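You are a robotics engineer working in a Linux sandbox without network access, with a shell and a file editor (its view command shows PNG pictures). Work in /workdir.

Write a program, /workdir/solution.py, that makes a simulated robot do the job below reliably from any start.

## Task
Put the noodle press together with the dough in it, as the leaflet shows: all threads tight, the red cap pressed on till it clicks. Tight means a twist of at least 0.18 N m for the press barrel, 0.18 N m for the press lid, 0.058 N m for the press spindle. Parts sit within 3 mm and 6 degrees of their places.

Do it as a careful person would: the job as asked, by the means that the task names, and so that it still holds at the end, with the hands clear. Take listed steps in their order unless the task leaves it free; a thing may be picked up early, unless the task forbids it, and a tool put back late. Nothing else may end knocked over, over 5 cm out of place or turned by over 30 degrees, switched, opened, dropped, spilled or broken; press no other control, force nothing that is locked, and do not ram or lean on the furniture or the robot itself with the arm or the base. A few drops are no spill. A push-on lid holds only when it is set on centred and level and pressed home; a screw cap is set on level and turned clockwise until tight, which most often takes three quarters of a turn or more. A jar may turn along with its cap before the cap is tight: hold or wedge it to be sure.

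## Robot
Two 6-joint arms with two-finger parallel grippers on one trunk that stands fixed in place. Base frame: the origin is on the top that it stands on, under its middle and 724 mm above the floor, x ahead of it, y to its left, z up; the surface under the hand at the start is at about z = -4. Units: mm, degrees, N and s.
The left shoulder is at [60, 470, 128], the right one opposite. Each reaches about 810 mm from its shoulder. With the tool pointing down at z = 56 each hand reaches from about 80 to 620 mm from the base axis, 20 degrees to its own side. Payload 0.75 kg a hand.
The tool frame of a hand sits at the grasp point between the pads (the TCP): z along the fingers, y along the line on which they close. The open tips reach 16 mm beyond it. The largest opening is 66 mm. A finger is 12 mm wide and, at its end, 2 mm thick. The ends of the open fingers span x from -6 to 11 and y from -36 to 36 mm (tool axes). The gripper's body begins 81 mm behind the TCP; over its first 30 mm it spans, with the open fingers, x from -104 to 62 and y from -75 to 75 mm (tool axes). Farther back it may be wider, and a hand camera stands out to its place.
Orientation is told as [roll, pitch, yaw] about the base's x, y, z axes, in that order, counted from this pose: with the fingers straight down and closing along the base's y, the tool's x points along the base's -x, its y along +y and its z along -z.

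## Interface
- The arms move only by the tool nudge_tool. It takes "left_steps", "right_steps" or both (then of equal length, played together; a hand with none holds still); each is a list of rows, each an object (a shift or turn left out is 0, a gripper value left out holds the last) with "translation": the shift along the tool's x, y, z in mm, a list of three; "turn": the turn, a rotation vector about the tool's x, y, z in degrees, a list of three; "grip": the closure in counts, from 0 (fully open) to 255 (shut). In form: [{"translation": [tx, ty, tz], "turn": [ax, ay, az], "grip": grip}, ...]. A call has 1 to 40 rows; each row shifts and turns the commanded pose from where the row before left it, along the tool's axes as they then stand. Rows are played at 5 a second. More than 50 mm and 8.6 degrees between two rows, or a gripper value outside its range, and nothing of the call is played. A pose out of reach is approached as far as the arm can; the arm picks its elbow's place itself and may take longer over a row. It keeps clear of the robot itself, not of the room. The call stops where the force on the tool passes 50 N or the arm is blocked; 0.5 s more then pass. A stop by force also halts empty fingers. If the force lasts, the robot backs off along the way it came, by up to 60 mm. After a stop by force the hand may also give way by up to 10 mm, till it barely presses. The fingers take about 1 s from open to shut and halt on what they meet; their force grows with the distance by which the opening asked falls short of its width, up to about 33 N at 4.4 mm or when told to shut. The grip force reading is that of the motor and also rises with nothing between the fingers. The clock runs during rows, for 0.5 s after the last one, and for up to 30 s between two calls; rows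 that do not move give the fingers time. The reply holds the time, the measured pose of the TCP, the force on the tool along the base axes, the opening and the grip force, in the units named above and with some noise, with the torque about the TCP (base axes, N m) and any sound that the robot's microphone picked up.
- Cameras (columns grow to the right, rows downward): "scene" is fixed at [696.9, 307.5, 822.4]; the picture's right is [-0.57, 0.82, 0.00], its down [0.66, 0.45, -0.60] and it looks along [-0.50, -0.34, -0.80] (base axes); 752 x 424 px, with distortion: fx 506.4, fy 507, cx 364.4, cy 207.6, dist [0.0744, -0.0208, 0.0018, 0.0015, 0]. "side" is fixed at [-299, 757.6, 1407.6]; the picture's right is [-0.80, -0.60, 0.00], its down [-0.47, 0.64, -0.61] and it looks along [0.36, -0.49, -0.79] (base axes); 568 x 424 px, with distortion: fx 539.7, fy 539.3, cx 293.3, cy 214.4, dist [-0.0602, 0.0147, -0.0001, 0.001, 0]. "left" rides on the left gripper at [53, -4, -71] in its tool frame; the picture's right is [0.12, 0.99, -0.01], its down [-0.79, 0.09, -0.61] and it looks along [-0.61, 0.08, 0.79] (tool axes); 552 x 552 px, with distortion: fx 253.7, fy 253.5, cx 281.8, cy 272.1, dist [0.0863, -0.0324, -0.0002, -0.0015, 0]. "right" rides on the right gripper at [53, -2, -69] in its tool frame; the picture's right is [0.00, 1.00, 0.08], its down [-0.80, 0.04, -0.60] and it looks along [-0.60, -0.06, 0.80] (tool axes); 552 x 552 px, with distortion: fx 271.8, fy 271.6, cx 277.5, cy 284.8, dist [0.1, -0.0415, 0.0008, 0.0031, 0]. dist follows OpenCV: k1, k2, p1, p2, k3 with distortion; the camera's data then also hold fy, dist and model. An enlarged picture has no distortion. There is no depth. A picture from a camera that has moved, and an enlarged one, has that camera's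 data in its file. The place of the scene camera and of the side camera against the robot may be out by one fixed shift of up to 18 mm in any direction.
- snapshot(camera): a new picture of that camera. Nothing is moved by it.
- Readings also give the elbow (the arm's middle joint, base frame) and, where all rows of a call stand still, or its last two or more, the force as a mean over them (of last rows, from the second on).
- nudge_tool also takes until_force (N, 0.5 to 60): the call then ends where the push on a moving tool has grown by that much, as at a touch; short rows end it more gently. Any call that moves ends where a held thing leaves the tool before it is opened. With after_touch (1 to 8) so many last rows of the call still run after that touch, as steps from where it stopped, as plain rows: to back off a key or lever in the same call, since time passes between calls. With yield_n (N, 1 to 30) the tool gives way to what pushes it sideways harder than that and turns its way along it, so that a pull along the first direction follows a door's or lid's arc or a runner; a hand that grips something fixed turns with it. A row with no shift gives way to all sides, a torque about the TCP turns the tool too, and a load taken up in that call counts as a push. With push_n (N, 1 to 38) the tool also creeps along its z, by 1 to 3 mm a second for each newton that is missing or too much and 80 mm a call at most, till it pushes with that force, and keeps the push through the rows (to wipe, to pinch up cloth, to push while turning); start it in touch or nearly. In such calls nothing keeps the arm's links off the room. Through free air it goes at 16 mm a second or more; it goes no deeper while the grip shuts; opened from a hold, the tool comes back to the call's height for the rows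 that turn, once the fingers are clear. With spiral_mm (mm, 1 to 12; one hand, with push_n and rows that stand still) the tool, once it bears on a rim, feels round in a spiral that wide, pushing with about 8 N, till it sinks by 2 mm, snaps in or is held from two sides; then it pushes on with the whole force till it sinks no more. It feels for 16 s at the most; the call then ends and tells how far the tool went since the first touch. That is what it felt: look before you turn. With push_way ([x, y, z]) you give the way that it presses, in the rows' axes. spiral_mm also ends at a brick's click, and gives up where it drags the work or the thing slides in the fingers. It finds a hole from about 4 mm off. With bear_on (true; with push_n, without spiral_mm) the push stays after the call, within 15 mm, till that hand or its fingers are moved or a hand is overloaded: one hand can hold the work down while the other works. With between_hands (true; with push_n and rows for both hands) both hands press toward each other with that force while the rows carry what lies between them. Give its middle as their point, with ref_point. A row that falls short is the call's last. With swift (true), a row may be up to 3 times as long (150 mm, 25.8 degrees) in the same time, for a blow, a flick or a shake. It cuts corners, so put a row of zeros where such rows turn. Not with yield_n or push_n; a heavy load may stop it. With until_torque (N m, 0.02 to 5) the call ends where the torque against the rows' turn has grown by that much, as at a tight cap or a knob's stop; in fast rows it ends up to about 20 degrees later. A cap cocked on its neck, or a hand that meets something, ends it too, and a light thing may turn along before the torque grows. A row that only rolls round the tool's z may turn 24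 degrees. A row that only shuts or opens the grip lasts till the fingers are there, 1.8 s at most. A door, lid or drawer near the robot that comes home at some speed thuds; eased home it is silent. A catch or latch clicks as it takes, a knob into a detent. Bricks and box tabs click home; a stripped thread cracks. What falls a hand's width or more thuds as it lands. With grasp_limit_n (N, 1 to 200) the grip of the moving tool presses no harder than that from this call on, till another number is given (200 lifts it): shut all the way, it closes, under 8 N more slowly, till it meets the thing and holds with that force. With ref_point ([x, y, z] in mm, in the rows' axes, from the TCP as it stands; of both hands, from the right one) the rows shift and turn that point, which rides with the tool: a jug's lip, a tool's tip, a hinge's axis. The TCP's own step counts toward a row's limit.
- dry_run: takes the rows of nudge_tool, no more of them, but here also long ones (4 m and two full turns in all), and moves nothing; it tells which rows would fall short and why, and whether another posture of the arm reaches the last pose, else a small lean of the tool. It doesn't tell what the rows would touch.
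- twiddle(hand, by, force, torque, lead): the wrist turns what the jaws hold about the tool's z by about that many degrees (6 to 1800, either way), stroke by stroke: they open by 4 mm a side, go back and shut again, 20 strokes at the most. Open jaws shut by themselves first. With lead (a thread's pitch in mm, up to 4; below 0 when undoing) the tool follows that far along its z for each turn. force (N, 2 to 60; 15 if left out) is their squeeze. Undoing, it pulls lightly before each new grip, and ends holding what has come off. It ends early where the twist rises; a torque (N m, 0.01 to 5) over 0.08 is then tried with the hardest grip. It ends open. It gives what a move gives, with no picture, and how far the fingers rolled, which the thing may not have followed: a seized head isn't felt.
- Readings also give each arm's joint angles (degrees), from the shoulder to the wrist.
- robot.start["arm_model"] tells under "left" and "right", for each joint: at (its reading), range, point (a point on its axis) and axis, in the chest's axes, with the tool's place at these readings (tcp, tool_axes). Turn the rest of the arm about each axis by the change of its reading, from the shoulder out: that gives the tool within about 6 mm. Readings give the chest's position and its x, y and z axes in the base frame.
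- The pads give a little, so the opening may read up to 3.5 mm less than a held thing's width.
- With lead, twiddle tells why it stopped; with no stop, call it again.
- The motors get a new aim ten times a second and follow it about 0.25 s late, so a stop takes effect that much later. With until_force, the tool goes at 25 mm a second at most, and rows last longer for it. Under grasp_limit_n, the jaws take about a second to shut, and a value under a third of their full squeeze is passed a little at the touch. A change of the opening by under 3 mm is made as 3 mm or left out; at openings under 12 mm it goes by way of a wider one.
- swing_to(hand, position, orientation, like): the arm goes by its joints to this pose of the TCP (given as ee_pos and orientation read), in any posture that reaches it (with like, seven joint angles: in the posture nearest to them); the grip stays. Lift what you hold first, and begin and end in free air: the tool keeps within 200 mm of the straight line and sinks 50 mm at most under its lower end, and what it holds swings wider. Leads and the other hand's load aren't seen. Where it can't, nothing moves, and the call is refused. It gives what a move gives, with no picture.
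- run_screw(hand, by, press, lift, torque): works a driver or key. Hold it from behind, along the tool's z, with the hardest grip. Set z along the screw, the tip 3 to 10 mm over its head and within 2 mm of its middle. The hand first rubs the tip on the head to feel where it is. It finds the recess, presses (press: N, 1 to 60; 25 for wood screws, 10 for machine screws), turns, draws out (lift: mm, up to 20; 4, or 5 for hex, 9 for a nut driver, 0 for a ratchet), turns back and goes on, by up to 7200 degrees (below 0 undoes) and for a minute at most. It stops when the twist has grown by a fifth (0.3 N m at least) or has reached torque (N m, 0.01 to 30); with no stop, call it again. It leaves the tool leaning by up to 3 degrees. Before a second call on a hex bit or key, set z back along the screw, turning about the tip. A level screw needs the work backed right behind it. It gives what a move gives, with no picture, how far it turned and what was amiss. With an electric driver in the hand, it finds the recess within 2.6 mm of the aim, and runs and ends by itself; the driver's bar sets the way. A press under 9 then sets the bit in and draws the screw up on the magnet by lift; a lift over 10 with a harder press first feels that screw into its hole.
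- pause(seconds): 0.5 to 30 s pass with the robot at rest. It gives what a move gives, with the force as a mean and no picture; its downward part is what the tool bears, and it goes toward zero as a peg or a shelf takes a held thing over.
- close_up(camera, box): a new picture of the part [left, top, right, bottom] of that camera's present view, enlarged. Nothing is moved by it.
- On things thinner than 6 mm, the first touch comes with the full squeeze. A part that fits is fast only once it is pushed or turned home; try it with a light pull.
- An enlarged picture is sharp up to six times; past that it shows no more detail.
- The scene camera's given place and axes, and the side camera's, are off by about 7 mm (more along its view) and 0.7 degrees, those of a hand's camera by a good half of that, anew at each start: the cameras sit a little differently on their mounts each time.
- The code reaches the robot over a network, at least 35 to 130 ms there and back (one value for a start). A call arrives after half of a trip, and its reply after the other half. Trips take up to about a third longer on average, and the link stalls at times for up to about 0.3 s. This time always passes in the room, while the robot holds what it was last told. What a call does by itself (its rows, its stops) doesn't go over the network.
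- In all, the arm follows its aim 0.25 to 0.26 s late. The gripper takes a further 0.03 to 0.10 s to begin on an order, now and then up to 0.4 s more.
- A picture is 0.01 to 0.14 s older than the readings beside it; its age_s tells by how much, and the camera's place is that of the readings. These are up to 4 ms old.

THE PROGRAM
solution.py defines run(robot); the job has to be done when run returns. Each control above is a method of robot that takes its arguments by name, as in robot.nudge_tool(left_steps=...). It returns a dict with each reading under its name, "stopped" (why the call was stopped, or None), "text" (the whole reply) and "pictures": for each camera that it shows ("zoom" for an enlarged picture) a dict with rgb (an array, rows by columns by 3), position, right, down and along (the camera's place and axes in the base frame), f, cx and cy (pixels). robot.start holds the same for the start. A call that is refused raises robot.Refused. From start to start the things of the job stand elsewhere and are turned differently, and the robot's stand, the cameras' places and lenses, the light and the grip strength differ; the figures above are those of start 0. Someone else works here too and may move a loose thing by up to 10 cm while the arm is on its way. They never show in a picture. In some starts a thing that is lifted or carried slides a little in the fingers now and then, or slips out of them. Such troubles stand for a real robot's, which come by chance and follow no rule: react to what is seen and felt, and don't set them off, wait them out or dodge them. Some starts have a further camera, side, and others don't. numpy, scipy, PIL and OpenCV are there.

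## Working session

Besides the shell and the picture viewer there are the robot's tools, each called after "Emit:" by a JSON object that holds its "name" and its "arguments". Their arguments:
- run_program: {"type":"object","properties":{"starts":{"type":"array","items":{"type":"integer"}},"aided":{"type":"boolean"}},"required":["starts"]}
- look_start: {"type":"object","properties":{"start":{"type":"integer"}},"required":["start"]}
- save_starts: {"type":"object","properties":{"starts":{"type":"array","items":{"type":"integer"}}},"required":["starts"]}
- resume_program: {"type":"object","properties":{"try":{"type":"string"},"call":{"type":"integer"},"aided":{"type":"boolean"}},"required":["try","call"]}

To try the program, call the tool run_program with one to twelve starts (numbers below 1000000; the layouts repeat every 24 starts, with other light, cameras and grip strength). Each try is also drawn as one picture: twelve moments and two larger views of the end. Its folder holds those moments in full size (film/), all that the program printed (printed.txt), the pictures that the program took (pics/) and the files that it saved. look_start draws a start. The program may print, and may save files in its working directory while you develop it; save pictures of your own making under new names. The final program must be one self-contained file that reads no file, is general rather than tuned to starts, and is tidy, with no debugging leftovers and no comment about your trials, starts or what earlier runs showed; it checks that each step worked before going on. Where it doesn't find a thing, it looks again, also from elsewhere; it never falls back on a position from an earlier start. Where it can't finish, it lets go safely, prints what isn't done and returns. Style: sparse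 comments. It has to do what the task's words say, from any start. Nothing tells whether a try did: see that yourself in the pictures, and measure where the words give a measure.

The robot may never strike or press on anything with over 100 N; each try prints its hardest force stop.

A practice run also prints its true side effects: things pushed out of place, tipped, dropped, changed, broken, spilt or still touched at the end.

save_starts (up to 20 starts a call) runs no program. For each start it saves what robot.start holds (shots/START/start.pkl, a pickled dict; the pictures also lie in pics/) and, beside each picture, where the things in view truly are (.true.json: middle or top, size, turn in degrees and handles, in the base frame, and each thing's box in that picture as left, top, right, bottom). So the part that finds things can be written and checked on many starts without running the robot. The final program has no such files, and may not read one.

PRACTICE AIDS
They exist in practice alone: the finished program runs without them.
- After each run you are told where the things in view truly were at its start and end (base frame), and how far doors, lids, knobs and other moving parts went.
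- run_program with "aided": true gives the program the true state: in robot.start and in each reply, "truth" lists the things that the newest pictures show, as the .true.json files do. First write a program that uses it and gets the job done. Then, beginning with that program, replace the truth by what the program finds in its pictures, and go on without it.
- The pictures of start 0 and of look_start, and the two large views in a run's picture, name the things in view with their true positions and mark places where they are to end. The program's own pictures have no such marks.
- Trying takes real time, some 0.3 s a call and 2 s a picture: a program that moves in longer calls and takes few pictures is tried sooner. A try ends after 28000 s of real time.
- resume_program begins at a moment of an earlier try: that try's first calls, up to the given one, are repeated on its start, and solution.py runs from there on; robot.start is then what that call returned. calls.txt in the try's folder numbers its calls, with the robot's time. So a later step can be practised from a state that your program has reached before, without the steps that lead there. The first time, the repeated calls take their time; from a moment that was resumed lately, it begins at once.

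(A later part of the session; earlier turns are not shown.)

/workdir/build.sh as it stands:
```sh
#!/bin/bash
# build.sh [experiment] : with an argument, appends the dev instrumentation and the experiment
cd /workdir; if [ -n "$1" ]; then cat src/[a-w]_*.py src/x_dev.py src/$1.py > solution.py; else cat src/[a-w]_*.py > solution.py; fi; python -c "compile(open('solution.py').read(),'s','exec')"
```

Emit:
{"name": "run_program", "arguments": {"starts": [138,139,140,141,142,143,144,145], "aided": true}}

```text
start 138: the program ran to its end; ended at 1329 s after 743 calls; force stops 0; side effects: none; picture: runs/039_start138/film.png
truly, at the start (base frame, mm): noodle press stand middle [307.0, 4.0, 46.0], turned -140.0 degrees; brass noodle die middle [184.0, 223.0, 16.0], turned -153.0 degrees; noodle dough middle [441.0, 334.0, 35.0], turned -52.0 degrees; white piston middle [248.0, 202.0, 24.0], turned 155.0 degrees; black cross handle middle [314.0, -238.0, 25.0], turned 79.0 degrees; press barrel middle [297.0, 140.0, 39.0], turned 19.0 degrees; press lid middle [471.0, -110.0, 25.0], turned 42.0 degrees; press spindle middle [424.0, -229.0, 54.0], turned -117.0 degrees; red end cap middle [267.0, -197.0, 19.0], turned -141.0 degrees; beech board middle [334.0, 11.0, 16.0], turned -83.0 degrees; noodle press leaflet middle [612.0, 43.0, 133.0], turned -83.0 degrees
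truly, at the end (base frame, mm): noodle press stand middle [262.0, -89.0, 46.0], turned 174.0 degrees; brass noodle die middle [262.0, -89.0, 82.0], turned 144.0 degrees; noodle dough middle [261.0, -88.0, 110.0], turned 116.0 degrees; white piston middle [262.0, -88.0, 146.0], turned -143.0 degrees; black cross handle middle [262.0, -88.0, 229.0], turned -18.0 degrees; press barrel middle [262.0, -89.0, 115.0], turned 75.0 degrees; press lid middle [262.0, -89.0, 162.0], turned -23.0 degrees; press spindle middle [262.0, -89.0, 202.0], turned 162.0 degrees; red end cap middle [262.0, -89.0, 244.0], turned 86.0 degrees; napkin middle [585.0, 490.0, 21.0], its own corners [[557.0, 370.0, 9.0], [583.0, 453.0, 1.0], [608.0, 584.0, 1.0], [537.0, 460.0, 26.0]], 17% lying open
Setback: the right arm was stopped: stopped in row 7 (right hand): the held thing left the tool; the commanded pose is now the measured one
Setback: the dough landed against the barrel's wall
The noodle press is assembled.
calls 743 real 2335

start 139: the program ran to its end; ended at 1014 s after 563 calls; force stops 0; side effects: none; picture: runs/039_start139/film.png
truly, at the start (base frame, mm): noodle press stand middle [311.0, 29.0, 39.0], turned 101.0 degrees; brass noodle die middle [190.0, 168.0, 8.0], turned 107.0 degrees; noodle dough middle [362.0, -83.0, 27.0], turned 61.0 degrees; white piston middle [256.0, 298.0, 16.0], turned 21.0 degrees; black cross handle middle [314.0, -287.0, 18.0], turned -78.0 degrees; press barrel middle [450.0, 301.0, 31.0], turned -76.0 degrees; press lid middle [502.0, -327.0, 18.0], turned -91.0 degrees; press spindle middle [444.0, -308.0, 47.0], turned -99.0 degrees; red end cap middle [207.0, -152.0, 11.0], turned 0.0 degrees; beech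 board middle [349.0, -35.0, 8.0], turned -87.0 degrees; noodle press leaflet middle [613.0, -36.0, 125.0], turned -87.0 degrees
truly, at the end (base frame, mm): noodle press stand middle [382.0, -153.0, 39.0], turned 72.0 degrees; brass noodle die middle [383.0, -153.0, 75.0], turned 80.0 degrees; noodle dough middle [381.0, -151.0, 103.0], turned 67.0 degrees; white piston middle [382.0, -153.0, 139.0], turned -36.0 degrees; black cross handle middle [382.0, -153.0, 222.0], turned 143.0 degrees; press barrel middle [382.0, -153.0, 108.0], turned -162.0 degrees; press lid middle [382.0, -153.0, 156.0], turned 56.0 degrees; press spindle middle [382.0, -153.0, 195.0], turned -41.0 degrees; red end cap middle [382.0, -153.0, 237.0], turned -174.0 degrees; napkin middle [629.0, 429.0, 13.0], its own corners [[592.0, 311.0, 2.0], [625.0, 392.0, -7.0], [659.0, 521.0, -7.0], [579.0, 402.0, 18.0]], 17% lying open
Setback: the barrel did not stay where it was put
The noodle press is assembled.
calls 563 real 1741

start 140: the program ran to its end; ended at 1772 s after 964 calls; force stops 0; side effects: none; picture: runs/039_start140/film.png
truly, at the start (base frame, mm): noodle press stand middle [321.0, 12.0, 40.0], turned -76.0 degrees; brass noodle die middle [131.0, 56.0, 10.0], turned 56.0 degrees; noodle dough middle [331.0, 169.0, 29.0], turned 178.0 degrees; white piston middle [232.0, 176.0, 18.0], turned 23.0 degrees; black cross handle middle [255.0, -249.0, 19.0], turned -94.0 degrees; press barrel middle [295.0, 298.0, 33.0], turned -91.0 degrees; press lid middle [384.0, -295.0, 20.0], turned -127.0 degrees; press spindle middle [347.0, -233.0, 48.0], turned 153.0 degrees; red end cap middle [116.0, 127.0, 13.0], turned -149.0 degrees; beech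 board middle [269.0, -7.0, 10.0], turned -86.0 degrees; noodle press leaflet middle [535.0, 3.0, 127.0], turned -86.0 degrees
truly, at the end (base frame, mm): noodle press stand middle [219.0, -97.0, 40.0], turned -8.0 degrees; brass noodle die middle [218.0, -98.0, 76.0], turned 147.0 degrees; noodle dough middle [218.0, -97.0, 104.0], turned -126.0 degrees; white piston middle [219.0, -97.0, 140.0], turned -11.0 degrees; black cross handle middle [219.0, -97.0, 222.0], turned 93.0 degrees; press barrel middle [219.0, -97.0, 108.0], turned 3.0 degrees; press lid middle [219.0, -97.0, 156.0], turned -49.0 degrees; press spindle middle [219.0, -97.0, 195.0], turned 6.0 degrees; red end cap middle [219.0, -97.0, 236.0], turned -30.0 degrees; napkin middle [542.0, 468.0, 15.0], its own corners [[507.0, 349.0, 4.0], [538.0, 431.0, -5.0], [570.0, 561.0, -5.0], [493.0, 440.0, 20.0]], 17% lying open
Setback: the barrel is not where it was
Setback: the dough landed against the barrel's wall
Setback: the right arm was stopped: stopped in row 7 (right hand): the held thing left the tool; the commanded pose is now the measured one
Setback: the right arm was stopped: stopped in row 9 (right hand): the held thing left the tool; the commanded pose is now the measured one
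Setback: the barrel was not found
The noodle press is assembled.
calls 964 real 2840

start 141: the program ran to its end; ended at 1246 s after 726 calls; force stops 0; side effects: none; picture: runs/039_start141/film.png
truly, at the start (base frame, mm): noodle press stand middle [359.0, -29.0, 41.0], turned 20.0 degrees; brass noodle die middle [228.0, 264.0, 11.0], turned 18.0 degrees; noodle dough middle [433.0, 350.0, 30.0], turned 107.0 degrees; white piston middle [236.0, 363.0, 18.0], turned -92.0 degrees; black cross handle middle [247.0, -221.0, 20.0], turned 81.0 degrees; press barrel middle [432.0, 234.0, 34.0], turned 97.0 degrees; press lid middle [379.0, -169.0, 20.0], turned -45.0 degrees; press spindle middle [362.0, -265.0, 49.0], turned 62.0 degrees; red end cap middle [242.0, -136.0, 14.0], turned -147.0 degrees; beech board middle [314.0, -1.0, 11.0], turned -97.0 degrees; noodle press leaflet middle [581.0, -63.0, 127.0], turned -97.0 degrees
truly, at the end (base frame, mm): noodle press stand middle [231.0, -71.0, 41.0], turned 24.0 degrees; brass noodle die middle [231.0, -71.0, 77.0], turned 18.0 degrees; noodle dough middle [231.0, -70.0, 106.0], turned 76.0 degrees; white piston middle [232.0, -71.0, 142.0], turned -9.0 degrees; black cross handle middle [231.0, -72.0, 225.0], turned 151.0 degrees; press barrel middle [231.0, -71.0, 110.0], turned 162.0 degrees; press lid middle [231.0, -71.0, 158.0], turned -90.0 degrees; press spindle middle [231.0, -71.0, 198.0], turned -119.0 degrees; red end cap middle [231.0, -71.0, 240.0], turned -29.0 degrees; napkin middle [674.0, 393.0, 16.0], its own corners [[618.0, 283.0, 4.0], [663.0, 357.0, -5.0], [719.0, 479.0, -5.0], [620.0, 375.0, 21.0]], 17% lying open
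Setback: the dough landed against the barrel's wall
The noodle press is assembled.
calls 726 real 2180

start 142: the program ran to its end; ended at 999 s after 555 calls; force stops 0; side effects: none; picture: runs/039_start142/film.png
truly, at the start (base frame, mm): noodle press stand middle [370.0, 15.0, 42.0], turned -75.0 degrees; brass noodle die middle [186.0, 228.0, 10.0], turned -58.0 degrees; noodle dough middle [332.0, 187.0, 30.0], turned -98.0 degrees; white piston middle [244.0, 14.0, 18.0], turned 109.0 degrees; black cross handle middle [350.0, -278.0, 20.0], turned 96.0 degrees; press barrel middle [414.0, 325.0, 34.0], turned 36.0 degrees; press lid middle [447.0, -154.0, 20.0], turned -16.0 degrees; press spindle middle [457.0, -265.0, 51.0], turned 167.0 degrees; red end cap middle [198.0, 52.0, 13.0], turned -107.0 degrees; beech board middle [353.0, -33.0, 10.0], turned -83.0 degrees; noodle press leaflet middle [621.0, -1.0, 126.0], turned -83.0 degrees
truly, at the end (base frame, mm): noodle press stand middle [301.0, -116.0, 42.0], turned -103.0 degrees; brass noodle die middle [301.0, -116.0, 80.0], turned -68.0 degrees; noodle dough middle [300.0, -117.0, 110.0], turned -99.0 degrees; white piston middle [300.0, -116.0, 148.0], turned 75.0 degrees; black cross handle middle [301.0, -116.0, 235.0], turned -25.0 degrees; press barrel middle [301.0, -116.0, 115.0], turned -54.0 degrees; press lid middle [301.0, -116.0, 165.0], turned -74.0 degrees; press spindle middle [301.0, -116.0, 207.0], turned 160.0 degrees; red end cap middle [301.0, -116.0, 251.0], turned 77.0 degrees; napkin middle [606.0, 464.0, 14.0], its own corners [[578.0, 343.0, 3.0], [605.0, 426.0, -6.0], [630.0, 558.0, -6.0], [559.0, 433.0, 19.0]], 17% lying open
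The noodle press is assembled.
calls 555 real 1651

start 143: the program ran to its end; ended at 1113 s after 639 calls; force stops 0; side effects: none; picture: runs/039_start143/film.png
truly, at the start (base frame, mm): noodle press stand middle [381.0, -54.0, 37.0], turned 79.0 degrees; brass noodle die middle [266.0, 83.0, 7.0], turned 105.0 degrees; noodle dough middle [436.0, 268.0, 26.0], turned 173.0 degrees; white piston middle [265.0, 268.0, 14.0], turned -73.0 degrees; black cross handle middle [310.0, -295.0, 16.0], turned 78.0 degrees; press barrel middle [513.0, 216.0, 28.0], turned -70.0 degrees; press lid middle [394.0, -370.0, 16.0], turned 67.0 degrees; press spindle middle [441.0, -331.0, 45.0], turned -25.0 degrees; red end cap middle [250.0, -164.0, 10.0], turned -168.0 degrees; beech board middle [364.0, -72.0, 7.0], turned -91.0 degrees; noodle press leaflet middle [628.0, -90.0, 123.0], turned -91.0 degrees
truly, at the end (base frame, mm): noodle press stand middle [355.0, -150.0, 37.0], turned 64.0 degrees; brass noodle die middle [355.0, -150.0, 73.0], turned 63.0 degrees; noodle dough middle [356.0, -150.0, 102.0], turned 82.0 degrees; white piston middle [355.0, -149.0, 138.0], turned 132.0 degrees; black cross handle middle [355.0, -150.0, 222.0], turned 153.0 degrees; press barrel middle [355.0, -150.0, 107.0], turned 69.0 degrees; press lid middle [355.0, -150.0, 155.0], turned -16.0 degrees; press spindle middle [355.0, -150.0, 195.0], turned -120.0 degrees; red end cap middle [355.0, -150.0, 237.0], turned 64.0 degrees; napkin middle [674.0, 373.0, 11.0], its own corners [[630.0, 257.0, 0.0], [667.0, 336.0, -9.0], [710.0, 463.0, -9.0], [623.0, 349.0, 16.0]], 17% lying open; beech board middle [364.0, -72.0, 7.0], turned -91.0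 degrees
Setback: the piston is not where it was
The noodle press is assembled.
calls 639 real 1861

start 144: the program ran to its end; ended at 923 s after 511 calls; force stops 0; side effects: none; picture: runs/039_start144/film.png
truly, at the start (base frame, mm): noodle press stand middle [399.0, -136.0, 42.0], turned -6.0 degrees; brass noodle die middle [240.0, -102.0, 12.0], turned -10.0 degrees; noodle dough middle [354.0, 313.0, 30.0], turned -97.0 degrees; white piston middle [220.0, 215.0, 19.0], turned -142.0 degrees; black cross handle middle [345.0, -275.0, 21.0], turned 83.0 degrees; press barrel middle [319.0, 236.0, 34.0], turned -105.0 degrees; press lid middle [379.0, 137.0, 21.0], turned -150.0 degrees; press spindle middle [454.0, -255.0, 50.0], turned 60.0 degrees; red end cap middle [273.0, -237.0, 14.0], turned -34.0 degrees; beech board middle [360.0, -31.0, 12.0], turned -86.0 degrees; noodle press leaflet middle [632.0, -47.0, 128.0], turned -87.0 degrees
truly, at the end (base frame, mm): noodle press stand middle [397.0, -146.0, 42.0], turned -34.0 degrees; brass noodle die middle [397.0, -146.0, 77.0], turned 147.0 degrees; noodle dough middle [396.0, -145.0, 106.0], turned -150.0 degrees; white piston middle [397.0, -145.0, 141.0], turned 175.0 degrees; black cross handle middle [397.0, -145.0, 224.0], turned 107.0 degrees; press barrel middle [397.0, -146.0, 110.0], turned -45.0 degrees; press lid middle [397.0, -146.0, 158.0], turned 120.0 degrees; press spindle middle [397.0, -146.0, 197.0], turned 107.0 degrees; red end cap middle [397.0, -146.0, 239.0], turned -37.0 degrees; napkin middle [628.0, 441.0, 16.0], its own corners [[594.0, 322.0, 5.0], [624.0, 403.0, -4.0], [655.0, 533.0, -4.0], [579.0, 412.0, 21.0]], 17% lying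 open
The noodle press is assembled.
calls 511 real 1547

start 145: the program ran to its end; ended at 1079 s after 597 calls; force stops 0; side effects: none; picture: runs/039_start145/film.png
truly, at the start (base frame, mm): noodle press stand middle [402.0, -17.0, 38.0], turned -30.0 degrees; brass noodle die middle [271.0, 133.0, 8.0], turned 33.0 degrees; noodle dough middle [326.0, -157.0, 27.0], turned 34.0 degrees; white piston middle [240.0, 238.0, 16.0], turned 157.0 degrees; black cross handle middle [328.0, -301.0, 17.0], turned -85.0 degrees; press barrel middle [400.0, 196.0, 31.0], turned 72.0 degrees; press lid middle [500.0, -319.0, 18.0], turned 106.0 degrees; press spindle middle [443.0, -331.0, 46.0], turned -158.0 degrees; red end cap middle [287.0, -26.0, 11.0], turned 147.0 degrees; napkin middle [630.0, 422.0, 13.0], its own corners [[597.0, 302.0, 1.0], [627.0, 384.0, -8.0], [656.0, 515.0, -8.0], [581.0, 393.0, 18.0]], 17% lying open; beech board middle [346.0, -62.0, 8.0], turned -85.0 degrees
truly, at the end (base frame, mm): noodle press stand middle [399.0, -183.0, 38.0], turned -43.0 degrees; noodle dough middle [399.0, -181.0, 103.0], turned 0.0 degrees; white piston middle [399.0, -183.0, 139.0], turned 118.0 degrees; black cross handle middle [399.0, -183.0, 222.0], turned 144.0 degrees; press barrel middle [399.0, -183.0, 107.0], turned -167.0 degrees; press lid middle [399.0, -183.0, 155.0], turned -38.0 degrees; press spindle middle [399.0, -183.0, 195.0], turned 145.0 degrees; red end cap middle [399.0, -183.0, 237.0], turned -29.0 degrees; napkin middle [630.0, 422.0, 13.0], its own corners [[597.0, 302.0, 1.0], [627.0, 384.0, -8.0], [656.0, 515.0, -8.0], [581.0, 393.0, 18.0]], 17% lying open; beech board middle [345.0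, -62.0, 8.0], turned -85.0 degrees
Setback: the piston is not where it was
The noodle press is assembled.
calls 597 real 1771
```

```bash
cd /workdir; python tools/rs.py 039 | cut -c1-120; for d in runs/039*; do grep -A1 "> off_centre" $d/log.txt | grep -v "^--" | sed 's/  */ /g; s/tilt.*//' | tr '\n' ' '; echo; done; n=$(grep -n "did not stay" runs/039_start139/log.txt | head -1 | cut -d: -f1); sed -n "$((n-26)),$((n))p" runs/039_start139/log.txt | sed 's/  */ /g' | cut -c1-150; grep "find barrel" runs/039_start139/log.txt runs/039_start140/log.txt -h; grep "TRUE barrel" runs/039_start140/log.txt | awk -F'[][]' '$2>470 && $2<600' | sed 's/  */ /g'
```

```text
== 138 (L18) OK 743 calls 1329.2 s
    163 insert barrel | row 7: the held thing left the tool
== 139 (L19) OK 563 calls 1013.5 s
    80 set_down left barrel | the barrel did not stay where it was put
== 140 (L20) OK 964 calls 1771.7 s
    138 take right barrel | the barrel is not where it was
    343 take right barrel | row 7: the held thing left the tool
    401 look_on_press barrel | row 9: the held thing left the tool
    432 look_on_press barrel | the barrel was not found
== 141 (L21) OK 726 calls 1246.5 s
== 142 (L22) OK 555 calls 998.6 s
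== 143 (L23) OK 639 calls 1113.3 s
    332 take right piston | the piston is not where it was
== 144 (L0) OK 511 calls 922.9 s
== 145 (L1) OK 597 calls 1078.5 s
    308 take left piston | the piston is not where it was
[298] -> off_centre 3.04 [299] TT dough off [ 0. -3.]  [486] -> off_centre 0.90 [487] TT dough off [-1. 0.]  
[285] -> off_centre 2.44 [286] TT dough off [-2. 2.]  
[276] -> off_centre 3.00 [277] TT dough off [-3. 0.]  [668] -> off_centre 0.90 [669] TT dough off [-1. 1.]  
[292] -> off_centre 2.71 [293] TT dough off [2. 1.]  [487] -> off_centre 1.76 [488] TT dough off [-1. 2.]  
[309] -> off_centre 1.15 [310] TT dough off [-1. -1.]  
[308] -> off_centre 1.21 [309] TT dough off [2. 0.]  
[219] -> off_centre 0.86 [220] TT dough off [-1. 1.]  
[300] -> off_centre 1.15 [301] TT dough off [0. 2.]  
[67] glide miss [-0.63 0.81 -0.29] <[459.8 282. 37.1] z[-6.6 21.1] h107> F[-0.3, -1.3, 3.1] M[-0.03, 0.17, -0.05] gap 66.0 0.1N
[68] glide miss [ 0.33 -0.45 1.65] <[458.9 283.3 44.2] z[-6.6 21.1] h107> F[5.2, -3.4, -3.5] M[-0.01, 0.14, 0.06] gap 66.0 0.1N
[69] glide miss [ 0.09 -0.17 -0.11] <[459.1 283. 37. ] z[-6.4 20.9] h107> F[1.5, -0.5, 3.1] M[0.02, 0.14, -0.05] gap 66.0 0.1N
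[69] settle True 3 [ 0.09 -0.17 -0.11 0.05 0.16 -0.23]
[70] TRUE barrel [451.0, 302.0, 31.0] -57.0 93 
[70] gap (0,200) <[459. 283. 36.3] z[-6.4 21. ] h107> F[-1.55, 0.76, 2.61] M[-0.12, -0.02, 0.07] gap 50.5 32.6N
[71] TRUE barrel [451.0, 302.0, 52.0] -57.0 93 
[71] glide miss [ 0.28 -0.6 3.83] <[458.8 283.5 57.4] z[-6.7 21.2] h107> F[0.6, -0.8, -7.0] M[-0.08, -0.19, 0.03] gap 50.5 33.0N
[72] fit s=0.77 n=422 [-0.54 -0.02 1.3 0.11 0. -0.33] <[440.8 340.5 56.2] z[ 17.3 -54.5] h-72>
[72] held True <[54.9 -0.1 24.5] z[-53.9 0.1] h0>
[72] set_down left <[ 251.9 -201.8 8.6] z[0. 0.] h140>
[73] TRUE barrel [252.0, -201.0, 75.0] 140.0 4 
[74] fit s=0.78 n=430 [ 0.08 0.04 0.03 0.02 0.19 -0.02] <[ 249.8 -202.6 31.8] z[ 0.5 -0.2] h140>
[74] held True <[55. -0.1 24.3] z[-54. 0.1] h0>
[75] TRUE barrel [254.0, -200.0, 59.0] 140.0 4 
[75] glide miss [-0.89 -0.19 1.42] <[ 249.4 -198.8 75.3] z[ 41.3 -34.5] h140> F[0.8, -2.4, 1.5] M[0.07, 0.06, 0.01] gap 50.5 32.6N
[76] TRUE barrel [255.0, -200.0, 50.0] 140.0 3 
[76] glide miss [-0.83 -0.53 -1.12] <[ 249.3 -198.4 66.7] z[ 41.4 -34.7] h140> F[0.5, -5.0, 1.6] M[0.07, 0.04, 0.07] gap 50.5 32.8N
[76] let_go left 66.00
[78] TRUE barrel [255.0, -199.0, 49.0] 140.0 0 
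[78] gap (66.00) <[ 249.2 -198.6 66.5] z[ 41.3 -34.7] h140> F[0.08, -5.84, -1.67] M[0.06, 0.02, 0.09] gap 65.5 0.0N
[79] glide miss [-0.43 -0.59 0.52] <[ 215.8 -169.6 81.8] z[ 41.3 -34.7] h140> F[1.7, -13.3, -4.4] M[0.11, 0.09, -0.11] gap 65.5 0.0N
[79] locate left barrel 10
[80] fit s=0.26 n=488 [ 0.22 0.75 0.35 -1.52 -0.24 0. ] <[ 260.2 -206.6 9. ] z[-0.2 1.5] h140>
[80] fit s=0.34 n=498 [-1.77 1.22 -3.72 3.74 3.31 -0.36] <[ 255.9 -208.2 6.3] z[-4.8 11.6] h140>
[80] -> locate False
[80] !! the barrel did not stay where it was put
[22]  find barrel [-7.  1. -3.] tilt 93/93 marks 0.54 0.39 106
[61]  find barrel [-2. -8.  6.] tilt 92/93 marks 0.54 0.48 292
[100]  find barrel [2. 2. 7.] tilt 0/0 marks 0.73 0.43 443
[22]  find barrel [-9.  5. -4.] tilt 94/93 marks 0.55 0.46 108
[67]  find barrel [-1. -0.  3.] tilt 93/93 marks 0.62 0.31 292
[158]  find barrel [-0. -3.  2.] tilt 1/0 marks 0.69 0.35 560
[364]  find barrel LOST  marks 0.33 0.41 1208
[370]  find barrel LOST  marks 0.41 0.26 1242
[382]  find barrel LOST  marks -0.11 0.47 1278
[452]  find barrel LOST  marks 0.34 0.39 1469
[458]  find barrel LOST  marks 0.40 0.37 1497
[470]  find barrel LOST  marks 0.00 0.40 1530
[487] TRUE barrel [218.0, -95.0, 113.0] -21.0 0 
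[489] TRUE barrel [218.0, -95.0, 113.0] -91.0 0 
[496] TRUE barrel [217.0, -95.0, 113.0] -61.0 0 
[498] TRUE barrel [218.0, -95.0, 113.0] -131.0 0 
[509] TRUE barrel [217.0, -95.0, 113.0] -101.0 0 
[511] TRUE barrel [218.0, -95.0, 113.0] -171.0 0 
[518] TRUE barrel [217.0, -95.0, 113.0] -142.0 0 
[520] TRUE barrel [218.0, -95.0, 113.0] 148.0 0 
[532] TRUE barrel [218.0, -96.0, 187.0] 148.0 0 
[534] TRUE barrel [366.0, -109.0, 79.0] 8.0 1 
[536] TRUE barrel [363.0, -114.0, 57.0] 8.0 0 
[537] TRUE barrel [364.0, -113.0, 50.0] 8.0 0 
[568] TRUE barrel [363.0, -114.0, 71.0] 8.0 1 
[570] TRUE barrel [197.0, -117.0, 137.0] 176.0 0 
[573] TRUE barrel [216.0, -95.0, 133.0] 176.0 0 
[574] TRUE barrel [218.0, -94.0, 124.0] 175.0 0 
[577] TRUE barrel [217.0, -97.0, 131.0] 175.0 0 
[578] TRUE barrel [217.0, -95.0, 124.0] 175.0 1 
[579] TRUE barrel [217.0, -96.0, 131.0] 175.0 0 
[580] TRUE barrel [217.0, -95.0, 124.0] 176.0 0 
[583] TRUE barrel [218.0, -95.0, 113.0] 175.0 0 
[585] TRUE barrel [218.0, -96.0, 111.0] -145.0 0 
[596] TRUE barrel [219.0, -97.0, 110.0] -103.0 0 
```

```bash
cd /workdir && awk 'length>120' src/[a-w]_*.py; ./build.sh; wc solution.py; python -c "import solution"; grep -n "truth\|open(\|pickle\|imwrite\|\.save" solution.py; ls
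```

```text
 1958 11517 96857 solution.py
1389:    def open(self, arm, gap):
1465:        self.open(arm, gap)
1792:        self.open(arm, width * self.scale + 16)
1912:                self.open(arm, max(part.width + 16, arm.gap + 12))
1914:                self.open(arm, self.opening(self.hold))
1920:                self.open(arm, arm.gap + 12)
bak
build.sh
pics
runs
shots
solution.py
src
start0
tools
v
```

Emit:
{"name": "run_program", "arguments": {"starts": [149,150,151,152,153,154,155,156]}}

```text
start 149: the program ran to its end; ended at 1030 s after 579 calls; force stops 0; side effects: none; picture: runs/040_start149/film.png
truly, at the start (base frame, mm): noodle press stand middle [393.0, 1.0, 40.0], turned -79.0 degrees; brass noodle die middle [214.0, -124.0, 9.0], turned 89.0 degrees; noodle dough middle [416.0, 346.0, 28.0], turned 125.0 degrees; white piston middle [259.0, 249.0, 17.0], turned -70.0 degrees; black cross handle middle [302.0, -246.0, 18.0], turned 94.0 degrees; press barrel middle [377.0, 143.0, 32.0], turned -2.0 degrees; press lid middle [392.0, -120.0, 19.0], turned -51.0 degrees; press spindle middle [452.0, -257.0, 48.0], turned -107.0 degrees; red end cap middle [212.0, 135.0, 12.0], turned 149.0 degrees; beech board middle [360.0, -8.0, 9.0], turned -92.0 degrees; noodle press leaflet middle [631.0, -40.0, 126.0], turned -92.0 degrees
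truly, at the end (base frame, mm): noodle press stand middle [320.0, -97.0, 40.0], turned -95.0 degrees; brass noodle die middle [320.0, -97.0, 76.0], turned 91.0 degrees; noodle dough middle [322.0, -95.0, 104.0], turned 49.0 degrees; white piston middle [321.0, -96.0, 140.0], turned -120.0 degrees; black cross handle middle [320.0, -97.0, 223.0], turned 124.0 degrees; press barrel middle [320.0, -97.0, 108.0], turned -168.0 degrees; press lid middle [320.0, -97.0, 156.0], turned 27.0 degrees; press spindle middle [320.0, -97.0, 196.0], turned 127.0 degrees; red end cap middle [320.0, -97.0, 238.0], turned -119.0 degrees; napkin middle [676.0, 433.0, 14.0], its own corners [[630.0, 318.0, 3.0], [668.0, 396.0, -6.0], [713.0, 522.0, -6.0], [624.0, 410.0, 19.0]], 17% lying open
Setback: the dough is not where it was
The noodle press is assembled.

start 150: the program ran to its end; ended at 1227 s after 702 calls; force stops 0; side effects: none; picture: runs/040_start150/film.png
truly, at the start (base frame, mm): noodle press stand middle [347.0, -27.0, 41.0], turned 34.0 degrees; brass noodle die middle [255.0, -188.0, 10.0], turned 24.0 degrees; noodle dough middle [446.0, 140.0, 29.0], turned 33.0 degrees; white piston middle [262.0, 179.0, 18.0], turned -106.0 degrees; black cross handle middle [301.0, -290.0, 17.0], turned 105.0 degrees; press barrel middle [357.0, 290.0, 33.0], turned -47.0 degrees; press lid middle [504.0, -286.0, 20.0], turned -17.0 degrees; press spindle middle [422.0, -294.0, 49.0], turned -74.0 degrees; red end cap middle [279.0, 91.0, 13.0], turned 135.0 degrees; beech board middle [352.0, -38.0, 10.0], turned -87.0 degrees; noodle press leaflet middle [617.0, -40.0, 126.0], turned -87.0 degrees
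truly, at the end (base frame, mm): noodle press stand middle [371.0, -146.0, 41.0], turned 15.0 degrees; brass noodle die middle [372.0, -146.0, 77.0], turned -96.0 degrees; noodle dough middle [372.0, -146.0, 106.0], turned -10.0 degrees; white piston middle [372.0, -146.0, 143.0], turned -141.0 degrees; black cross handle middle [371.0, -146.0, 228.0], turned 80.0 degrees; press barrel middle [371.0, -146.0, 111.0], turned 177.0 degrees; press lid middle [371.0, -146.0, 160.0], turned 147.0 degrees; press spindle middle [371.0, -146.0, 200.0], turned -14.0 degrees; red end cap middle [371.0, -146.0, 242.0], turned -153.0 degrees; napkin middle [634.0, 425.0, 15.0], its own corners [[597.0, 307.0, 3.0], [630.0, 387.0, -6.0], [665.0, 517.0, -6.0], [585.0, 398.0, 20.0]], 17% lying open
Setback: the dough landed against the barrel's wall
The noodle press is assembled.

start 151: the program ran to its end; ended at 958 s after 533 calls; force stops 0; side effects: none; picture: runs/040_start151/film.png
truly, at the start (base frame, mm): noodle press stand middle [371.0, -11.0, 38.0], turned 91.0 degrees; brass noodle die middle [287.0, 333.0, 8.0], turned 70.0 degrees; noodle dough middle [413.0, 119.0, 27.0], turned -15.0 degrees; white piston middle [177.0, 133.0, 15.0], turned 104.0 degrees; black cross handle middle [309.0, -241.0, 14.0], turned 115.0 degrees; press barrel middle [469.0, 328.0, 29.0], turned 9.0 degrees; press lid middle [368.0, -152.0, 17.0], turned 87.0 degrees; press spindle middle [394.0, -260.0, 46.0], turned 53.0 degrees; red end cap middle [230.0, 41.0, 11.0], turned -153.0 degrees; beech board middle [327.0, -3.0, 8.0], turned -89.0 degrees; noodle press leaflet middle [592.0, -10.0, 124.0], turned -89.0 degrees
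truly, at the end (base frame, mm): noodle press stand middle [252.0, -88.0, 38.0], turned 95.0 degrees; brass noodle die middle [253.0, -88.0, 74.0], turned 51.0 degrees; noodle dough middle [254.0, -89.0, 102.0], turned 27.0 degrees; white piston middle [253.0, -89.0, 138.0], turned 126.0 degrees; black cross handle middle [253.0, -88.0, 221.0], turned -78.0 degrees; press barrel middle [252.0, -88.0, 107.0], turned -123.0 degrees; press lid middle [252.0, -88.0, 155.0], turned -115.0 degrees; press spindle middle [252.0, -88.0, 194.0], turned 101.0 degrees; red end cap middle [252.0, -88.0, 236.0], turned -1.0 degrees; napkin middle [619.0, 454.0, 13.0], its own corners [[579.0, 337.0, 1.0], [614.0, 417.0, -8.0], [651.0, 545.0, -8.0], [569.0, 428.0, 18.0]], 17% lying open
The noodle press is assembled.

start 152: the program ran to its end; ended at 1904 s after 994 calls; force stops 0; side effects: none; picture: runs/040_start152/film.png
truly, at the start (base frame, mm): noodle press stand middle [323.0, -31.0, 40.0], turned -85.0 degrees; brass noodle die middle [172.0, 110.0, 9.0], turned -28.0 degrees; noodle dough middle [434.0, 264.0, 29.0], turned 49.0 degrees; white piston middle [245.0, 173.0, 17.0], turned 67.0 degrees; black cross handle middle [279.0, -274.0, 19.0], turned 93.0 degrees; press barrel middle [284.0, 322.0, 33.0], turned -25.0 degrees; press lid middle [348.0, -334.0, 19.0], turned 115.0 degrees; press spindle middle [405.0, -265.0, 49.0], turned -90.0 degrees; red end cap middle [214.0, -75.0, 12.0], turned 138.0 degrees; beech board middle [307.0, -30.0, 9.0], turned -87.0 degrees; noodle press leaflet middle [597.0, 33.0, 126.0], turned -85.0 degrees
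truly, at the end (base frame, mm): noodle press stand middle [368.0, -136.0, 40.0], turned -102.0 degrees; brass noodle die middle [368.0, -135.0, 77.0], turned -104.0 degrees; noodle dough middle [368.0, -136.0, 106.0], turned -87.0 degrees; white piston middle [368.0, -136.0, 143.0], turned 13.0 degrees; black cross handle middle [368.0, -136.0, 228.0], turned 138.0 degrees; press barrel middle [368.0, -136.0, 111.0], turned -94.0 degrees; press lid middle [368.0, -136.0, 160.0], turned 7.0 degrees; press spindle middle [368.0, -136.0, 200.0], turned -41.0 degrees; red end cap middle [214.0, -75.0, 12.0], turned 138.0 degrees; napkin middle [603.0, 474.0, 14.0], its own corners [[568.0, 355.0, 2.0], [599.0, 436.0, -6.0], [632.0, 566.0, -6.0], [554.0, 446.0, 19.0]], 17% lying open
Setback: a move of the right arm was refused: row 24 steps farther than a row can; nothing moved
Setback: the handle is not on the press
Setback: the handle was not found
Setback: the handle was not found
Setback: the handle was not found
Setback: the handle was not found
Setback: the handle was not found
Setback: the handle was not found
Setback: the handle was not found
Setback: the handle was not found
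Setback: the handle was not found
Setback: the handle was not found
Setback: the handle was not found
Giving up: too many setbacks
Not fitted: handle, cap

start 153: the program ran to its end; ended at 977 s after 528 calls; force stops 0; side effects: none; picture: runs/040_start153/film.png
truly, at the start (base frame, mm): noodle press stand middle [397.0, -45.0, 46.0], turned -43.0 degrees; brass noodle die middle [202.0, 263.0, 15.0], turned -21.0 degrees; noodle dough middle [397.0, 318.0, 34.0], turned 41.0 degrees; white piston middle [202.0, 98.0, 23.0], turned 48.0 degrees; black cross handle middle [301.0, -297.0, 24.0], turned 89.0 degrees; press barrel middle [331.0, 238.0, 38.0], turned 65.0 degrees; press lid middle [435.0, -215.0, 25.0], turned -151.0 degrees; press spindle middle [445.0, -285.0, 54.0], turned 91.0 degrees; red end cap middle [220.0, -252.0, 18.0], turned -74.0 degrees; beech board middle [342.0, -54.0, 15.0], turned -86.0 degrees; noodle press leaflet middle [621.0, -53.0, 132.0], turned -88.0 degrees
truly, at the end (base frame, mm): noodle press stand middle [327.0, -125.0, 46.0], turned -43.0 degrees; brass noodle die middle [327.0, -125.0, 82.0], turned 90.0 degrees; noodle dough middle [327.0, -125.0, 111.0], turned -51.0 degrees; white piston middle [328.0, -126.0, 147.0], turned -1.0 degrees; black cross handle middle [327.0, -125.0, 231.0], turned -78.0 degrees; press barrel middle [327.0, -125.0, 115.0], turned -18.0 degrees; press lid middle [327.0, -125.0, 164.0], turned 129.0 degrees; press spindle middle [327.0, -125.0, 204.0], turned -170.0 degrees; red end cap middle [327.0, -125.0, 246.0], turned 15.0 degrees; napkin middle [643.0, 412.0, 20.0], its own corners [[605.0, 294.0, 8.0], [638.0, 375.0, -1.0], [674.0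, 504.0, -1.0], [593.0, 385.0, 25.0]], 17% lying open
The noodle press is assembled.

start 154: the program ran to its end; ended at 1396 s after 775 calls; force stops 0; side effects: none; picture: runs/040_start154/film.png
truly, at the start (base frame, mm): noodle press stand middle [285.0, 361.0, 41.0], turned -79.0 degrees; brass noodle die middle [180.0, 82.0, 10.0], turned -156.0 degrees; noodle dough middle [419.0, 208.0, 30.0], turned 0.0 degrees; white piston middle [156.0, 182.0, 18.0], turned 145.0 degrees; black cross handle middle [261.0, -224.0, 20.0], turned 77.0 degrees; press barrel middle [425.0, 352.0, 34.0], turned 159.0 degrees; press lid middle [395.0, -295.0, 20.0], turned 47.0 degrees; press spindle middle [370.0, -252.0, 50.0], turned 1.0 degrees; red end cap middle [202.0, -43.0, 13.0], turned 142.0 degrees; beech board middle [304.0, 17.0, 10.0], turned -94.0 degrees; noodle press leaflet middle [586.0, -24.0, 126.0], turned -92.0 degrees; napkin middle [644.0, 437.0, 14.0], its own corners [[597.0, 323.0, 3.0], [636.0, 400.0, -6.0], [682.0, 526.0, -6.0], [592.0, 415.0, 19.0]], 17% lying open
truly, at the end (base frame, mm): noodle press stand middle [267.0, -76.0, 41.0], turned -134.0 degrees; brass noodle die middle [268.0, -76.0, 79.0], turned -162.0 degrees; noodle dough middle [267.0, -75.0, 108.0], turned -82.0 degrees; white piston middle [267.0, -75.0, 145.0], turned 84.0 degrees; black cross handle middle [267.0, -76.0, 231.0], turned 96.0 degrees; press barrel middle [267.0, -76.0, 113.0], turned 11.0 degrees; press lid middle [267.0, -76.0, 162.0], turned -117.0 degrees; press spindle middle [267.0, -76.0, 203.0], turned 5.0 degrees; red end cap middle [267.0, -76.0, 246.0], turned 108.0 degrees; napkin middle [644.0, 437.0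, 14.0], its own corners [[597.0, 323.0, 3.0], [636.0, 400.0, -6.0], [682.0, 526.0, -6.0], [592.0, 415.0, 19.0]], 17% lying open
Setback: the dough landed against the barrel's wall
The noodle press is assembled.

start 155: the program ran to its end; ended at 1049 s after 583 calls; force stops 0; side effects: none; picture: runs/040_start155/film.png
truly, at the start (base frame, mm): noodle press stand middle [353.0, 27.0, 38.0], turned -87.0 degrees; brass noodle die middle [266.0, 199.0, 8.0], turned 134.0 degrees; noodle dough middle [390.0, 152.0, 27.0], turned 60.0 degrees; white piston middle [229.0, 309.0, 15.0], turned 24.0 degrees; black cross handle middle [258.0, -221.0, 17.0], turned -97.0 degrees; press barrel middle [459.0, 333.0, 31.0], turned 41.0 degrees; press lid middle [331.0, -112.0, 17.0], turned 163.0 degrees; press spindle middle [364.0, -230.0, 47.0], turned 144.0 degrees; red end cap middle [203.0, 194.0, 11.0], turned -49.0 degrees; beech board middle [327.0, 12.0, 8.0], turned -97.0 degrees; noodle press leaflet middle [615.0, -29.0, 124.0], turned -95.0 degrees
truly, at the end (base frame, mm): noodle press stand middle [233.0, -61.0, 38.0], turned -83.0 degrees; brass noodle die middle [233.0, -60.0, 75.0], turned 4.0 degrees; noodle dough middle [234.0, -59.0, 104.0], turned 175.0 degrees; white piston middle [232.0, -61.0, 140.0], turned 90.0 degrees; black cross handle middle [233.0, -60.0, 224.0], turned 164.0 degrees; press barrel middle [233.0, -61.0, 108.0], turned 80.0 degrees; press lid middle [233.0, -61.0, 157.0], turned -153.0 degrees; press spindle middle [233.0, -61.0, 197.0], turned 161.0 degrees; red end cap middle [233.0, -61.0, 239.0], turned -99.0 degrees; napkin middle [690.0, 417.0, 12.0], its own corners [[637.0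, 305.0, 1.0], [681.0, 381.0, -8.0], [733.0, 504.0, -8.0], [637.0, 397.0, 17.0]], 17% lying open
The noodle press is assembled.

start 156: the program ran to its end; ended at 1348 s after 795 calls; force stops 0; side effects: none; picture: runs/040_start156/film.png
truly, at the start (base frame, mm): noodle press stand middle [293.0, -21.0, 43.0], turned -98.0 degrees; brass noodle die middle [169.0, 258.0, 14.0], turned -57.0 degrees; noodle dough middle [337.0, -124.0, 32.0], turned 19.0 degrees; white piston middle [268.0, 248.0, 21.0], turned 178.0 degrees; black cross handle middle [292.0, -289.0, 23.0], turned -88.0 degrees; press barrel middle [446.0, 264.0, 36.0], turned -73.0 degrees; press lid middle [415.0, -115.0, 23.0], turned -81.0 degrees; press spindle middle [401.0, -283.0, 51.0], turned 55.0 degrees; red end cap middle [187.0, -180.0, 17.0], turned -70.0 degrees; beech board middle [322.0, -57.0, 14.0], turned -88.0 degrees; napkin middle [615.0, 440.0, 19.0], its own corners [[577.0, 322.0, 8.0], [610.0, 403.0, -1.0], [645.0, 532.0, -1.0], [565.0, 413.0, 24.0]], 17% lying open; noodle press leaflet middle [601.0, -23.0, 131.0], turned -89.0 degrees
truly, at the end (base frame, mm): noodle press stand middle [255.0, -124.0, 43.0], turned -106.0 degrees; brass noodle die middle [256.0, -124.0, 78.0], turned -79.0 degrees; noodle dough middle [256.0, -122.0, 106.0], turned 8.0 degrees; white piston middle [255.0, -125.0, 141.0], turned 116.0 degrees; black cross handle middle [256.0, -124.0, 222.0], turned 131.0 degrees; press barrel middle [255.0, -124.0, 111.0], turned 134.0 degrees; press lid middle [255.0, -124.0, 157.0], turned 92.0 degrees; press spindle middle [255.0, -124.0, 196.0], turned 129.0 degrees; red end cap middle [255.0, -124.0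, 237.0], turned 84.0 degrees; napkin middle [615.0, 440.0, 19.0], its own corners [[577.0, 322.0, 8.0], [610.0, 403.0, -1.0], [645.0, 532.0, -1.0], [565.0, 413.0, 24.0]], 17% lying open; beech board middle [318.0, -65.0, 14.0], turned -87.0 degrees
Setback: the dough landed against the barrel's wall
The noodle press is assembled.
```

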